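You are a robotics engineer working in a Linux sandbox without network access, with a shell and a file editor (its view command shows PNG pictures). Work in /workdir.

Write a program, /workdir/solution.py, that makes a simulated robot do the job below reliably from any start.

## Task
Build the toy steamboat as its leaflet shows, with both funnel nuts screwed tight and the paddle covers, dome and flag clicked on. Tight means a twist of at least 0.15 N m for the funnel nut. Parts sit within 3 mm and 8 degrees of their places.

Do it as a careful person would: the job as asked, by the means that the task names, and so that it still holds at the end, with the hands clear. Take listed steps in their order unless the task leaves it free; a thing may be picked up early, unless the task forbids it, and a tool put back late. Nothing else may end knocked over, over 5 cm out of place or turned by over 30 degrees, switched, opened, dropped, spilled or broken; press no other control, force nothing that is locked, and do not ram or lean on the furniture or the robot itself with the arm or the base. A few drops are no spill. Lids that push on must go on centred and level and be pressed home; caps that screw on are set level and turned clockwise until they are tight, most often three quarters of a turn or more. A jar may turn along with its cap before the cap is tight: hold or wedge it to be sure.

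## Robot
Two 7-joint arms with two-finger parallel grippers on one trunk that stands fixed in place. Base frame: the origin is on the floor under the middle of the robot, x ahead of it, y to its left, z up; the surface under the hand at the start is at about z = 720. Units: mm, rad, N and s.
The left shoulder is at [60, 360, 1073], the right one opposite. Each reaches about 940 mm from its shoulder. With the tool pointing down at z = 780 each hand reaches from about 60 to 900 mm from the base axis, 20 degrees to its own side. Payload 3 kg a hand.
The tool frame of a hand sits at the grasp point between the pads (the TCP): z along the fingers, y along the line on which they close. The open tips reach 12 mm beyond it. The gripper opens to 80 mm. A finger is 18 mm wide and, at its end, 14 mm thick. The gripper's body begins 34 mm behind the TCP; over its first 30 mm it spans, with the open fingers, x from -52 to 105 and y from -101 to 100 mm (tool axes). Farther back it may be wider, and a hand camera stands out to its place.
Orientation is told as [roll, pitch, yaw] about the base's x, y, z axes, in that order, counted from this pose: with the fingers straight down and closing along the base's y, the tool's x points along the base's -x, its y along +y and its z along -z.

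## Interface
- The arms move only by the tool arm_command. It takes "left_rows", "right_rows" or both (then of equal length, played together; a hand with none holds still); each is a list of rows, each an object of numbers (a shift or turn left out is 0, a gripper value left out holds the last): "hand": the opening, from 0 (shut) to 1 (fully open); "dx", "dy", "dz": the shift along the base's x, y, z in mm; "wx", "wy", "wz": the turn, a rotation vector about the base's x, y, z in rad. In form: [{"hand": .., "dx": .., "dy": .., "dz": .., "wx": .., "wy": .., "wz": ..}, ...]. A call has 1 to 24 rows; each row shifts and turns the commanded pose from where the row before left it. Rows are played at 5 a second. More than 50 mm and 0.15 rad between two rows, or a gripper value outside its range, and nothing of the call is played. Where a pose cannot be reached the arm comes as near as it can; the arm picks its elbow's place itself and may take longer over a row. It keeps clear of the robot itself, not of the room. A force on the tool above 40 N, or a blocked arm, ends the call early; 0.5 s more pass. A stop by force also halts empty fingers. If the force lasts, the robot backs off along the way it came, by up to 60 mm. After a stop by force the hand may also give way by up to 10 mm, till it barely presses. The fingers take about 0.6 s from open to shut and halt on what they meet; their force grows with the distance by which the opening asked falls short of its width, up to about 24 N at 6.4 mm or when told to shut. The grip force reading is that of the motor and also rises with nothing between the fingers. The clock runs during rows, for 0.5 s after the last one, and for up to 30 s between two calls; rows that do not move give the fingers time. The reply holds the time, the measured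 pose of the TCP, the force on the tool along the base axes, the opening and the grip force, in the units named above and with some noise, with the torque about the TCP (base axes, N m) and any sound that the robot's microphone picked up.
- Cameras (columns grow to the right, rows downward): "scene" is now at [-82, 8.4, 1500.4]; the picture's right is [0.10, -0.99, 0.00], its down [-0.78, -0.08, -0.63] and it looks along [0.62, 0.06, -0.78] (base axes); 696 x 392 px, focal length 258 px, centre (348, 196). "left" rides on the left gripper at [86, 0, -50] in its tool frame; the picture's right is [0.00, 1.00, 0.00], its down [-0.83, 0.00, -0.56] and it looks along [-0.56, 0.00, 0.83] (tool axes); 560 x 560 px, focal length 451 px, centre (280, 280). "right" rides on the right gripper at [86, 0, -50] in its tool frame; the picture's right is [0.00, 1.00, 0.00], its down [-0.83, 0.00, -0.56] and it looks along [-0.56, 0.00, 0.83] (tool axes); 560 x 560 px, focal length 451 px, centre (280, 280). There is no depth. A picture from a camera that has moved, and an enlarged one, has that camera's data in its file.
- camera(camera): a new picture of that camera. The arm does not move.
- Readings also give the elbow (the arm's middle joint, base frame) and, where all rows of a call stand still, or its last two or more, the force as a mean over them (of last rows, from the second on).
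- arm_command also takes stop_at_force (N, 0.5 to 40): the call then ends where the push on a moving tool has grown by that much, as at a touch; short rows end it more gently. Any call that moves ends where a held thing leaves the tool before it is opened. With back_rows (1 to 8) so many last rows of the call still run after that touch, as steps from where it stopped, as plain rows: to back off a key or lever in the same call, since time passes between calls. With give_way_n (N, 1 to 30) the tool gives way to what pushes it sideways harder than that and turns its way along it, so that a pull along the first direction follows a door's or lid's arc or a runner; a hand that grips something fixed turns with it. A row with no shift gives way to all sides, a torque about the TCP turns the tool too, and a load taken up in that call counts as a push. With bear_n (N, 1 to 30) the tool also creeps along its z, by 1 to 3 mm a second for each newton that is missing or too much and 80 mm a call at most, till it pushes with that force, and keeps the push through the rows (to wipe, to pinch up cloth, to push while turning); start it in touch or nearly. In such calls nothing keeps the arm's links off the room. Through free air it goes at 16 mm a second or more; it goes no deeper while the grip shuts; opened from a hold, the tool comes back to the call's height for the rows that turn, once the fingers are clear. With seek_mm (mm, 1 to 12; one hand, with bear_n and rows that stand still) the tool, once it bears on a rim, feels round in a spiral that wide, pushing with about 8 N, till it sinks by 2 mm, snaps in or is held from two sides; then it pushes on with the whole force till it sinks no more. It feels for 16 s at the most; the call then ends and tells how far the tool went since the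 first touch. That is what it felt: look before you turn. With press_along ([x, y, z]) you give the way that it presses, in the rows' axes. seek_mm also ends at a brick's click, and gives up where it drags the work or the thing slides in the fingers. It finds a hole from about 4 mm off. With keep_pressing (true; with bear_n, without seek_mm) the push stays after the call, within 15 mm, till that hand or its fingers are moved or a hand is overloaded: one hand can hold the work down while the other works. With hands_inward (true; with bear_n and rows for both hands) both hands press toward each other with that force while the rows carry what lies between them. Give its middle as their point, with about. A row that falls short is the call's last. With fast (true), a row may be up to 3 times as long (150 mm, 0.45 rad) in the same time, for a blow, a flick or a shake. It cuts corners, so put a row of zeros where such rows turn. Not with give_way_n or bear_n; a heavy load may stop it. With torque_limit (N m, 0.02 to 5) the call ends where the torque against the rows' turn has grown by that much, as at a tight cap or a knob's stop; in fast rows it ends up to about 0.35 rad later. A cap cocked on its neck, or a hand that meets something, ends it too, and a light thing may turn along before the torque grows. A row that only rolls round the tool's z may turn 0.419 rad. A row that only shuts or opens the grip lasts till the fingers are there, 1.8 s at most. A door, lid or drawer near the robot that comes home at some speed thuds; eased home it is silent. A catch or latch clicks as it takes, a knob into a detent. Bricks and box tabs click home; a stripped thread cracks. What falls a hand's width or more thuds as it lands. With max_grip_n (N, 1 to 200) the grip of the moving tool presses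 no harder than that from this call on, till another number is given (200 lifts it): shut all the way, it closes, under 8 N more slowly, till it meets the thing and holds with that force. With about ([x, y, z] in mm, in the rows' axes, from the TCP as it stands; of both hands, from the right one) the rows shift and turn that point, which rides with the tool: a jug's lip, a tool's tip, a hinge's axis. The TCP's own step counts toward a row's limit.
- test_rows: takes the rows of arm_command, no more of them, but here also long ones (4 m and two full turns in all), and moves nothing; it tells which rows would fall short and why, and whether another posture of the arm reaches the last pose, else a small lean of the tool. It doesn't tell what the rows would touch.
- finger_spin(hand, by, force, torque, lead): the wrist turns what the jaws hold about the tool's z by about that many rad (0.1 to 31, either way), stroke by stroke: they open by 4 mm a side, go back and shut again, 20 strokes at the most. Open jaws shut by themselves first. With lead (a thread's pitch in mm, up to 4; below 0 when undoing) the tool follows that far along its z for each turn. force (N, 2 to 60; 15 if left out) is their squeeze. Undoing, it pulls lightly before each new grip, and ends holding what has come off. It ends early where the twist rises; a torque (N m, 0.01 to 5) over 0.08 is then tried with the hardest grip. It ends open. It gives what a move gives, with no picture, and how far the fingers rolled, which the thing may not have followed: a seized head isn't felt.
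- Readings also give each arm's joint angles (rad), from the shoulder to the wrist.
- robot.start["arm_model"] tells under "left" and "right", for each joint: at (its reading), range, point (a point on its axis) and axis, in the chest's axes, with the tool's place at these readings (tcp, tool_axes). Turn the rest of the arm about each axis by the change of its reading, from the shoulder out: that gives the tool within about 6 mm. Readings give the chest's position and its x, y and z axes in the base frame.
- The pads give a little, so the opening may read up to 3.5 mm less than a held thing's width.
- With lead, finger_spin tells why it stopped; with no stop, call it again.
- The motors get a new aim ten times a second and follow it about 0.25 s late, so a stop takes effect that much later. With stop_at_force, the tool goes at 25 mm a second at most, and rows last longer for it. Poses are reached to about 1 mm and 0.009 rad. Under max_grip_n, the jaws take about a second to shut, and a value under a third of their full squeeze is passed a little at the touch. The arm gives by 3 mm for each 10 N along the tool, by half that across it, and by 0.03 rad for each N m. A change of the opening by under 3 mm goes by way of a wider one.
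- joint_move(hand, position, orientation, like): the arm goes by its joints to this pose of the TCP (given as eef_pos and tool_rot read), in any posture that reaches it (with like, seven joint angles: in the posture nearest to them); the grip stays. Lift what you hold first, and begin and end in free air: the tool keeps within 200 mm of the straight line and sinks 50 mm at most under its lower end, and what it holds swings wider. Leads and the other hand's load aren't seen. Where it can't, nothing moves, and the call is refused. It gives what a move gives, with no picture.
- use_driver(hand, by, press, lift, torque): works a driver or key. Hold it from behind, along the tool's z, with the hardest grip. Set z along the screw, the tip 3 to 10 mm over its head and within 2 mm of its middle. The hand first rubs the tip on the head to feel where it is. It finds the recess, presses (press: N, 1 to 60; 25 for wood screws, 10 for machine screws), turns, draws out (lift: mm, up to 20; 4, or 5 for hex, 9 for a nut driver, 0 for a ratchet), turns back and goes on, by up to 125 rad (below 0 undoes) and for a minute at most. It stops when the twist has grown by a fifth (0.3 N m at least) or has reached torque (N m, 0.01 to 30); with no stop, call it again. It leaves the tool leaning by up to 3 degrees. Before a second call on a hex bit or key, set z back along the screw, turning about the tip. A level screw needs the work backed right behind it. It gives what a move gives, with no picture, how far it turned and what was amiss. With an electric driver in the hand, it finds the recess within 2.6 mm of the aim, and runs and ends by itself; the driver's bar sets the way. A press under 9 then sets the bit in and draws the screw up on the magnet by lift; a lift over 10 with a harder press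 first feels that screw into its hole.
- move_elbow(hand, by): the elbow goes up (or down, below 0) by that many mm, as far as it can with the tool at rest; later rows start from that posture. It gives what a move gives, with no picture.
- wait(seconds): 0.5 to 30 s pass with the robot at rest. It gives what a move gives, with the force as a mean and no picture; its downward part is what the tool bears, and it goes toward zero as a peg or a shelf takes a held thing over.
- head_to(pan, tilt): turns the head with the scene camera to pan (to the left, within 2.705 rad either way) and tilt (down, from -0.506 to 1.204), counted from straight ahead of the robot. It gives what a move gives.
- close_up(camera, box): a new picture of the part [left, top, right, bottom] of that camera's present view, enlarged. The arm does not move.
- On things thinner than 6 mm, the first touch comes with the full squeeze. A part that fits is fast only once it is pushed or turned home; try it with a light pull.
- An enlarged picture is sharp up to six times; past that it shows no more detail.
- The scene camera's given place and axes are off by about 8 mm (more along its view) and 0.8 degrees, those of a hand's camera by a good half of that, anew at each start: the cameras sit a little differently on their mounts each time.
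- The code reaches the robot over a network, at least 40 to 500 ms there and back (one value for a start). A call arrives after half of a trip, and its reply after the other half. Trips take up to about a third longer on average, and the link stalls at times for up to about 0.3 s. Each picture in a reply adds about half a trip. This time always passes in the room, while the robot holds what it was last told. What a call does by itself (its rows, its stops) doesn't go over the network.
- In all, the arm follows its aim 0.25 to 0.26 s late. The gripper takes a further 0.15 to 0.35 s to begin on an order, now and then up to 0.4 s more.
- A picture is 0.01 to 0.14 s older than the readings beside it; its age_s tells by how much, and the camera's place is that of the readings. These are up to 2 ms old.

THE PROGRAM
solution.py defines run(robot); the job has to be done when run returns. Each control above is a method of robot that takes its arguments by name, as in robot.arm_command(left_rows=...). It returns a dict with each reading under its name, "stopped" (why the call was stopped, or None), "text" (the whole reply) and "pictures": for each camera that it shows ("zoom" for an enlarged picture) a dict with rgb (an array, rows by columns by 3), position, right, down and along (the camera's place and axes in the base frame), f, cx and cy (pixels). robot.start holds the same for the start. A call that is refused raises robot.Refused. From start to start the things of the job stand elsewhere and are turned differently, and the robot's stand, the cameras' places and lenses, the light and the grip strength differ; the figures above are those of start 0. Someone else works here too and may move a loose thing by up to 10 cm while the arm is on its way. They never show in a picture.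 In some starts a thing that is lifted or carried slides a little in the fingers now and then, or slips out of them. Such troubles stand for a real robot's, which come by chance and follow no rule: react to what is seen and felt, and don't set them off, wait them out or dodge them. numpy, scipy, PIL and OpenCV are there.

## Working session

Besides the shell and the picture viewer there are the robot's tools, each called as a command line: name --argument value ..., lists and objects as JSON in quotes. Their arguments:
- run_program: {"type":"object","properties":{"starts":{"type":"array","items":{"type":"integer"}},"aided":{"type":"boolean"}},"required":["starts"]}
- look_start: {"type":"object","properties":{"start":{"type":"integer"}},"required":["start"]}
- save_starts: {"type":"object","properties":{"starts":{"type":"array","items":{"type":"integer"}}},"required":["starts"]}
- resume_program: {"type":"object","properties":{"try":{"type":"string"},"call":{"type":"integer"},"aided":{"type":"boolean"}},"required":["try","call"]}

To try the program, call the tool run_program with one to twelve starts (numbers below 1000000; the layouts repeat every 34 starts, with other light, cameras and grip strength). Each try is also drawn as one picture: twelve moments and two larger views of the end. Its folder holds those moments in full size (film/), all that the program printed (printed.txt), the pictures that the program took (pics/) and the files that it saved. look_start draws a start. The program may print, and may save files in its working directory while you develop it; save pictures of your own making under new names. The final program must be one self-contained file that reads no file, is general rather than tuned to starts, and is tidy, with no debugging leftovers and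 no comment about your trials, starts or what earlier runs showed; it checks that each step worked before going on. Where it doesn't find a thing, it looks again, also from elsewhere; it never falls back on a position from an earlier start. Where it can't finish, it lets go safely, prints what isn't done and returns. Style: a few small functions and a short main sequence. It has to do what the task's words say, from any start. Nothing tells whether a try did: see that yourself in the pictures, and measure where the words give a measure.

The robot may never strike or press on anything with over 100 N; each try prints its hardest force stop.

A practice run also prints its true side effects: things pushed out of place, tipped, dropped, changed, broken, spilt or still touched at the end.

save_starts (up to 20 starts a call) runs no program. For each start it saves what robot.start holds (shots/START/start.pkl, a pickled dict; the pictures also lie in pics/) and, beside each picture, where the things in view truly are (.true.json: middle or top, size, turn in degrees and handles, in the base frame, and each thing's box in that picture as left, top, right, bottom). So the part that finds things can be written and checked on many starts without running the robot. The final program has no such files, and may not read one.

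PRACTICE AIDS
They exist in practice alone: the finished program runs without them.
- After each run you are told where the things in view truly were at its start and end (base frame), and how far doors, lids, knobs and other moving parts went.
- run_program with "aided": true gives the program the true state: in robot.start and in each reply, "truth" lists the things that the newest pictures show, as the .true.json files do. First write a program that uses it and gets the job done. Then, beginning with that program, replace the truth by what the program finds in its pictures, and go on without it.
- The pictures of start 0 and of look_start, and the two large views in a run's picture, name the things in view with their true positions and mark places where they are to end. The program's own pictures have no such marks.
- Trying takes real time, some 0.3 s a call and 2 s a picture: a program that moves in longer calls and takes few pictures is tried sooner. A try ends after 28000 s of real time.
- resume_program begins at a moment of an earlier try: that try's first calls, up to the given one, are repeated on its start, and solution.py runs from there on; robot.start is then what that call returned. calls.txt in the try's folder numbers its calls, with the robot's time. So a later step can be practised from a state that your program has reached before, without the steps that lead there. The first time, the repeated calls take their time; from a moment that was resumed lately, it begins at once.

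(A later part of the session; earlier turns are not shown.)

run_program --starts '[0]'

```text
start 0: the program ran to its end; ended at 38 s after 34 calls; force stops 0; side effects: none; picture: runs/009_start0/film.png
truly, at the start (base frame, mm): ballast weight middle [431.0, -114.0, 740.0], turned -81.0 degrees; steamboat cabin middle [495.0, 65.0, 743.0], turned -88.0 degrees; cabin roof middle [411.0, 60.0, 741.0], turned -90.0 degrees; steamboat funnel middle [361.0, 150.0, 737.0], turned 162.0 degrees; paddle wheel middle [500.0, 306.0, 759.0], turned -90.0 degrees; steamboat funnel middle [394.0, 456.0, 737.0], turned 0.0 degrees; paddle wheel middle [420.0, 306.0, 759.0], turned -90.0 degrees; steamboat wheelhouse middle [359.0, 284.0, 748.0], turned -77.0 degrees; steamboat mast middle [680.0, -190.0, 768.0], turned -90.0 degrees; orange lifebuoy middle [420.0, -26.0, 734.0], turned 83.0 degrees; white lifebuoy middle [445.0, -342.0, 725.0], turned -175.0 degrees; purple lifebuoy middle [566.0, -305.0, 725.0], turned 128.0 degrees; duck captain middle [790.0, -192.0, 741.0], turned 107.0 degrees; funnel nut middle [479.0, 186.0, 736.0], turned -76.0 degrees; paddle cover middle [554.0, 333.0, 741.0], turned -86.0 degrees; funnel nut middle [374.0, -126.0, 733.0], turned -131.0 degrees
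truly, at the end (base frame, mm): ballast weight middle [431.0, -114.0, 740.0], turned -81.0 degrees; steamboat cabin middle [495.0, 65.0, 743.0], turned -88.0 degrees; cabin roof middle [411.0, 60.0, 741.0], turned -90.0 degrees; steamboat funnel middle [361.0, 150.0, 737.0], turned 162.0 degrees; paddle wheel middle [500.0, 306.0, 759.0], turned -90.0 degrees; steamboat funnel middle [394.0, 456.0, 737.0], turned 0.0 degrees; paddle wheel middle [420.0, 306.0, 759.0], turned -90.0 degrees; steamboat wheelhouse middle [359.0, 284.0, 748.0], turned -77.0 degrees; steamboat mast middle [680.0, -190.0, 768.0], turned -90.0 degrees; orange lifebuoy middle [420.0, -26.0, 734.0], turned 83.0 degrees; white lifebuoy middle [445.0, -342.0, 725.0], turned -175.0 degrees; purple lifebuoy middle [566.0, -305.0, 725.0], turned 128.0 degrees; duck captain middle [790.0, -192.0, 741.0], turned 107.0 degrees; funnel nut middle [479.0, 186.0, 736.0], turned -76.0 degrees; paddle cover middle [554.0, 333.0, 741.0], turned -86.0 degrees; funnel nut middle [374.0, -126.0, 733.0], turned -131.0 degrees
 0.2] vs cmd [-0.4  -0.1   0.5  -2.    0.    1.02] 9.2 [0.6, -0.2, -0.5]
 down -3 [0.4 0.2 0.4 0.  0.  0.2] vs cmd [-0.2   0.    0.6   0.    0.    1.02] 10.2 [0.9, -0.3, -0.8]
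 down -5 [ 0.4  0.3  0.3 -2.  -0.   0.2] vs cmd [-0.2   0.1   0.5  -2.    0.    1.02] 11.2 [0.9, -0.2, -0.9]
 down -10 [ 0.4  0.4  0.  -2.  -0.   0.2] vs cmd [-0.2   0.2   0.2  -2.    0.    1.02] 12.4 [0.2, 0.2, 0.1]
 down -20 [0.1 0.6 0.2 0.  0.  0.2] vs cmd [-0.5   0.4   0.4   0.    0.    1.02] 13.8 [0.0, 0.0, -0.7]
 down 20 [-0.2  0.3 -0.4  0.   0.   0.2] vs cmd [-0.8   0.1  -0.2   0.    0.    1.02] 15.2 [-1.1, 0.4, -0.1]
 down -8 [-0.2  0.4  0.2 -2.  -0.   0.2] vs cmd [-0.8   0.2   0.4  -2.    0.    1.02] 16.6 [-0.1, 0.1, 0.0]
 corr [-0.1  0.5  0.4  0.   0.   0.2] vs cmd [-0.9   0.7   0.8  -2.   -0.    1.22]
 corr [ 0.1 -0.7 -0.9  0.   0.   0.2] vs cmd [-0.8   0.   -0.1  -2.   -0.    1.43]
 corr [1.  0.4 0.2 0.  0.  0.2] vs cmd [ 0.2   0.4   0.1  -2.   -0.    1.63]
arrive [ 0.4   0.6  -0.4   1.67  3.77  4.74]
 wait [ 0.2   0.9  -0.3   1.67  3.77  4.74]
 wait [ 0.2   0.9  -0.4   1.67  3.77  4.74]
 corr [-0.1  -0.1  -0.3   3.06 -5.63 -5.27] vs cmd [ 0.1   0.8  -0.7   4.72 -1.87 -0.52]
 corr [ 0.    0.    1.3  -6.89  1.23 -5.26] vs cmd [ 0.1   0.8   0.6  -2.17 -0.63 -5.81]
 corr [-0.1  -0.1  -0.8   2.31  1.63  4.74] vs cmd [ 0.    0.7  -0.2   0.15  1.03 -1.07]
 corr [-0.2   0.1  -0.8   2.31  1.63  4.74] vs cmd [-0.2   0.8  -1.    2.47  2.66  3.67]
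 down -2 [-0.1  -1.1   0.4   2.31  1.63  3.74] vs cmd [-0.1  -0.4   0.2   2.47  2.66  2.67] 28.1 [0.2, 0.2, 0.8]
 down -3 [ 0.2  -1.2  -0.3   2.31  1.63  3.74] vs cmd [ 0.2  -0.5  -0.5   2.47  2.66  2.67] 29.0 [0.2, 0.4, -0.2]
 down -5 [ 0.1  -0.9   0.3   2.31  1.63  4.74] vs cmd [ 0.1  -0.2   0.1   2.47  2.66  3.67] 30.0 [0.1, -0.4, 0.2]
 down -10 [-0.2  -0.5   0.3   2.49  2.61  3.74] vs cmd [-0.2   0.2   0.1   2.64  3.64  2.67] 31.2 [0.2, -0.1, 0.7]
 down -20 [ 0.   -0.2  -0.1   2.31  1.63  3.74] vs cmd [ 0.    0.5  -0.3   2.47  2.66  2.67] 32.6 [-0.5, 0.5, 0.2]
 down 20 [ 0.1  -0.6   0.4   2.31  1.63  3.74] vs cmd [0.1  0.1  0.2  2.47 2.66 2.67] 34.0 [0.1, -0.6, 0.2]
 down -8 [ 0.3  -0.4   0.    2.31  1.63  3.74] vs cmd [ 0.3   0.3  -0.2   2.47  2.66  2.67] 35.4 [-0.1, -0.4, 0.6]
 corr [-0.7  -0.1   0.   -6.89  1.23 -3.26] vs cmd [-0.4   0.2  -0.2  -4.41  3.89 -0.61]
 corr [ 0.1  -0.5   0.1   2.88 -6.61 -5.28] vs cmd [-0.3  -0.3  -0.1  -1.53 -2.72 -5.87]
 corr [0.3  0.8  0.4  2.31 1.63 3.74] vs cmd [-0.    0.5   0.3   0.76 -1.12 -2.12]
```

```bash
cd /workdir; head -12 runs/009_start0/printed.txt
```

```text
arrive [-0.1  0.4  0.3 -2.  -0.   4.2]
 wait [-0.4  0.3  0.3  0.   0.   0.2]
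 wait [-0.3  0.3  0.3  0.   0.   0.2]
 corr [-0.1 -0.5 -0.5  0.   0.   0.2] vs cmd [-0.4  -0.2  -0.2   0.    0.    0.41]
 corr [-0.4  0.  -0.1  0.   0.   0.2] vs cmd [-0.8  -0.2  -0.3   0.    0.    0.61]
 corr [0.2 0.  0.5 0.  0.  0.2] vs cmd [-0.6  -0.2   0.2   0.    0.    0.81]
 corr [0.2 0.  0.7 0.  0.  0.2] vs cmd [-0.4  -0.2   0.9   0.    0.    1.02]
 down -2 [ 0.2  0.1  0.3 -2.  -0.   0.2] vs cmd [-0.4  -0.1   0.5  -2.    0.    1.02] 9.2 [0.6, -0.2, -0.5]
 down -3 [0.4 0.2 0.4 0.  0.  0.2] vs cmd [-0.2   0.    0.6   0.    0.    1.02] 10.2 [0.9, -0.3, -0.8]
 down -5 [ 0.4  0.3  0.3 -2.  -0.   0.2] vs cmd [-0.2   0.1   0.5  -2.    0.    1.02] 11.2 [0.9, -0.2, -0.9]
 down -10 [ 0.4  0.4  0.  -2.  -0.   0.2] vs cmd [-0.2   0.2   0.2  -2.    0.    1.02] 12.4 [0.2, 0.2, 0.1]
 down -20 [0.1 0.6 0.2 0.  0.  0.2] vs cmd [-0.5   0.4   0.4   0.    0.    1.02] 13.8 [0.0, 0.0, -0.7]
```

```bash
cd /workdir && ls -la . dev runs && cat dev/eng.py
```

```text
.:
total 6676
drwxr-xr-x  7 agent agent    4096 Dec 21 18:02 .
drwxr-xr-x 22 root  root     4096 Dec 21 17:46 ..
drwxr-xr-x  2 agent agent    4096 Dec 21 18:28 dev
-rw-r--r--  1 agent agent 2848524 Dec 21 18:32 m.png
-rw-r--r--  1 agent agent 3937772 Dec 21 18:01 m2.png
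-rw-r--r--  1 agent agent     611 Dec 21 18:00 mont.py
drwxr-xr-x  2 agent agent    4096 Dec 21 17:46 pics
drwxr-xr-x 13 agent agent    4096 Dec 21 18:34 runs
drwxr-xr-x 22 agent agent    4096 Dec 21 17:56 shots
-rw-r--r--  1 agent agent    3318 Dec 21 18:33 solution.py
drwxr-xr-x  3 agent agent    4096 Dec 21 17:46 start0
-rw-r--r--  1 agent agent     659 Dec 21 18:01 tab.py

dev:
total 60
drwxr-xr-x 2 agent agent 4096 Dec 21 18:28 .
drwxr-xr-x 7 agent agent 4096 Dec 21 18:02 ..
-rw-r--r-- 1 agent agent 2492 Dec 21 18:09 ba.py
-rw-r--r-- 1 agent agent 7919 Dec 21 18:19 eng.py
-rw-r--r-- 1 agent agent 1737 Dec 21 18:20 hull0.pkl
-rw-r--r-- 1 agent agent  712 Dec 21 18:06 lm.py
-rw-r--r-- 1 agent agent 2694 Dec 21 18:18 meas.py
-rw-r--r-- 1 agent agent  776 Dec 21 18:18 t1.py
-rw-r--r-- 1 agent agent  951 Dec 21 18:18 t2.py
-rw-r--r-- 1 agent agent 3262 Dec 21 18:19 t3.py
-rw-r--r-- 1 agent agent 1523 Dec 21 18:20 t4.py
-rw-r--r-- 1 agent agent 3826 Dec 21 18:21 t5.py
-rw-r--r-- 1 agent agent 2608 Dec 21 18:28 t6.py
-rw-r--r-- 1 agent agent 2089 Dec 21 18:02 xbase.py

runs:
total 52
drwxr-xr-x 13 agent agent 4096 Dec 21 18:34 .
drwxr-xr-x  7 agent agent 4096 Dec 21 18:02 ..
drwxr-xr-x  3 agent agent 4096 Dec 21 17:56 002_start1
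drwxr-xr-x  4 agent agent 4096 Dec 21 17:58 003_start0
drwxr-xr-x  4 agent agent 4096 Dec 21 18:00 004_start0
drwxr-xr-x  4 agent agent 4096 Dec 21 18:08 005_start0
drwxr-xr-x  4 agent agent 4096 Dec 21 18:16 006_start0
drwxr-xr-x  4 agent agent 4096 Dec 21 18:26 007_start0
drwxr-xr-x  4 agent agent 4096 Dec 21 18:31 008_start10
drwxr-xr-x  4 agent agent 4096 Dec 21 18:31 008_start14
drwxr-xr-x  4 agent agent 4096 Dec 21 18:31 008_start19
drwxr-xr-x  4 agent agent 4096 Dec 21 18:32 008_start6
drwxr-xr-x  4 agent agent 4096 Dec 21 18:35 009_start0
import cv2
import numpy as np
from scipy.spatial.transform import Rotation

def turn(axis, degrees):
    return Rotation.from_rotvec(np.radians(degrees) * np.eye(3)["xyz".index(axis)]).as_matrix()

def pose(p=(0, 0, 0), R=np.eye(3)):
    T = np.eye(4)
    T[:3, :3], T[:3, 3] = R, p
    return T

def apply(T, points):
    return np.asarray(points, float) @ T[:3, :3].T + T[:3, 3]

def nudge(x):
    return pose(x[:3], Rotation.from_rotvec(x[3:]).as_matrix())

def unit(v):
    return v / (np.linalg.norm(v, axis=-1, keepdims=True) + 1e-12)

inv = np.linalg.inv

def loft(rings, paints):
    """Triangles and their paints between successive closed rings of points."""
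    paints = [paints] * len(rings) if isinstance(paints, str) else paints
    faces, colours = [], []
    for a, b, paint in zip(rings, rings[1:], paints):
        a2, b2 = np.roll(a, -1, 0), np.roll(b, -1, 0)
        faces += [np.stack([a, a2, b2], 1), np.stack([a, b2, b], 1)]
        colours += [paint] * 2 * len(a)
    return np.concatenate(faces), np.array(colours)

def lathe(profile, paints, at=(0, 0, 0), n=28):
    a = np.arange(n) * 2 * np.pi / n
    k = 2 / (1 + np.cos(np.pi / n))
    return loft([np.c_[k * r * np.cos(a), k * r * np.sin(a), np.full(n, z)] + at for r, z in profile], paints)

def prism(outline, z0, z1, paint):
    outline = np.array(outline, float)
    middle = outline * 0 + outline.mean(0)
    return loft([np.c_[o, np.full(len(o), z)] for o, z in ((middle, z0), (outline, z0), (outline, z1), (middle, z1))], paint)

def box(x0, x1, y0, y1, z0, z1, paint):
    return prism([(x0, y0), (x1, y0), (x1, y1), (x0, y1)], z0, z1, paint)

def ball(centre, radii, paint, n=20):
    a = np.linspace(0, np.pi, n // 2 + 1)
    faces, colours = lathe(list(zip(np.sin(a), -np.cos(a))), paint, n=n)
    return faces * radii + centre, colours

def moved(piece, T):
    return apply(T, piece[0]), piece[1]

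class Shape:
    def __init__(self, *pieces):
        faces, paints, edges = [], [], []
        for tri, paint in pieces:
            keep = np.linalg.norm(np.cross(tri[:, 1] - tri[:, 0], tri[:, 2] - tri[:, 0]), axis=1) > 1e-6
            owner = {}
            for i, t in enumerate(np.round(tri[keep], 4) + 0.0, len(faces)):
                for k in range(3):
                    a, b = tuple(t[k]), tuple(t[k - 2])
                    if (b, a) in owner:
                        edges.append((a, b, i, owner[b, a]))
                    owner[a, b] = i
            faces += list(tri[keep])
            paints += list(paint[keep])
        self.faces, self.paints = np.array(faces), np.array(paints)
        cross = np.cross(self.faces[:, 1] - self.faces[:, 0], self.faces[:, 2] - self.faces[:, 0])
        self.normals, self.areas = unit(cross), np.linalg.norm(cross, axis=1) / 2
        self.ends = np.array([e[:2] for e in edges])
        self.sides = np.array([e[2:] for e in edges])
        i, j = self.sides.T
        self.sharp = ((self.normals[i] * self.normals[j]).sum(1) < 0.75) | (self.paints[i] != self.paints[j])
        self.points = np.unique(self.faces.reshape(-1, 3).round(3), axis=0)

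    def facing(self, eye):
        return ((eye - self.faces[:, 0]) * self.normals).sum(1) > 0

    def hides(self, eye, points):
        """Which points the shape hides from the eye (both in the shape's frame)."""
        front = self.facing(eye)
        tri, rays = (self.faces[front] - eye).astype(np.float32), (points - eye).astype(np.float32)
        inside = True
        for k in range(3):
            inside = inside & (rays @ np.cross(tri[:, k - 2], tri[:, k]).T >= 0)
        i, j = np.nonzero(inside)
        normals = self.normals[front][j]
        share = (tri[j, 0] * normals).sum(1) / (rays[i] * normals).sum(1)
        hidden = np.zeros(len(points), bool)
        hidden[i[(1 - share) * np.linalg.norm(rays[i], axis=1) > 0.8]] = True
        return hidden

    def outline(self, eye, count):
        """Points on the visible edges, with the edges' directions."""
        a, b = self.facing(eye)[self.sides].T
        ends = self.ends[(a != b) | (self.sharp & a)]
        way = ends[:, 1] - ends[:, 0]
        length = np.linalg.norm(np.cross(way, unit(ends[:, 0] - eye)), axis=1) + 1e-9
        along = (np.arange(count) + 0.5) / count * length.sum()
        k = np.searchsorted(np.cumsum(length), along)
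        points = ends[k, 1] - way[k] * ((np.cumsum(length)[k] - along) / length[k])[:, None]
        seen = ~self.hides(eye, points)
        return points[seen], unit(way[k][seen])

class View:
    def __init__(self, picture, mount=np.eye(4)):
        axes = np.array([picture["right"], picture["down"], picture["along"]]).T
        self.told = pose(picture["position"], Rotation.from_matrix(axes).as_matrix())
        self.T = self.told @ mount
        self.f, self.centre = picture["f"], np.array([picture["cx"], picture["cy"]]) - 0.5
        self.rgb = picture["rgb"]
        self.size = np.array(self.rgb.shape[1::-1])
        self.blockers = []
        self.slopes = {}

    def pixel(self, points):
        q = apply(inv(self.T), points)
        return q[..., :2] / np.maximum(q[..., 2:], 1) * self.f + self.centre

    def ground(self, pixel, z):
        ray = self.T[:3, :3] @ np.append((np.asarray(pixel) - self.centre) / self.f, 1)
        return self.T[:3, 3] + ray * (z - self.T[2, 3]) / ray[2]

    def scale(self, point):
        return self.f / max(apply(inv(self.T), point)[2], 1)

    def slope(self, blur):
        if blur not in self.slopes:
            image = cv2.GaussianBlur(np.sqrt(self.rgb.astype(np.float32) * 255), (0, 0), blur)
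            self.slopes[blur] = [cv2.Sobel(image, -1, 1 - k, k, scale=blur / 8) for k in (0, 1)]
        return self.slopes[blur]

    def sees(self, points):
        uv = self.pixel(points)
        seen = ((uv > 2) & (uv < self.size - 3)).all(1)
        for shape, T in self.blockers:
            seen &= ~shape.hides(apply(inv(T), self.T[:3, 3]), apply(inv(T), points))
        return seen

    def outline(self, shape, T, count):
        points, ways = shape.outline(apply(inv(T), self.T[:3, 3]), count)
        seen = self.sees(apply(T, points))
        points, ways = points[seen], ways[seen]
        uv = self.pixel(apply(T, points))
        across = unit(self.pixel(apply(T, points + 0.1 * ways)) - uv)[:, ::-1] * [1, -1]
        return points, uv, across

    def edges(self, uv, across, reach):
        """Offsets and strengths of the three best picture edges across each outline point."""
        steps = np.arange(-int(reach) - 2, int(reach) + 3)
        at = (uv[:, None] + steps[None, :, None] * across[:, None]).astype(np.float32)
        gx, gy = (cv2.remap(g, at, None, cv2.INTER_LINEAR) for g in self.slope(1.2))
        nx, ny = across.T[:, :, None, None]
        power = np.linalg.norm(gx * nx + gy * ny, axis=2)
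        clean = np.maximum(power - 1.5 * np.linalg.norm(gx * ny - gy * nx, axis=2), 0)[:, 1:-1]
        a, b, c = power[:, :-2], power[:, 1:-1], power[:, 2:]
        strength = clean ** 2 / (clean ** 2 + 2.0 ** 2) * ((b > a) & (b >= c))
        offset = steps[1:-1] + np.clip((c - a) / (2 * (2 * b - a - c) + 1e-6), -1, 1)
        best = np.argsort(-strength, 1)[:, :4]
        return np.take_along_axis(offset, best, 1), np.take_along_axis(strength, best, 1)

def match(offset, strength, shift, width):
    """Weights and mean gaps between shifted outline points and the edges near them."""
    gap = offset - shift[:, None]
    near = strength * np.exp(-0.5 * (gap / width) ** 2)
    total = near.sum(1) + 1e-9
    return total / (total + 0.25), (near * gap).sum(1) / total

def jacobian(view, T, points, across):
    """Pixel shifts across the edges for small moves of a thing in its own frame."""
    M = inv(view.T) @ T
    q = apply(M, points)
    push = np.c_[across, -(across * q[:, :2]).sum(1) / q[:, 2]] * view.f / q[:, 2:] @ M[:3, :3]
    return np.c_[push, np.cross(points, push)], push @ M[:3, :3].T, q
```

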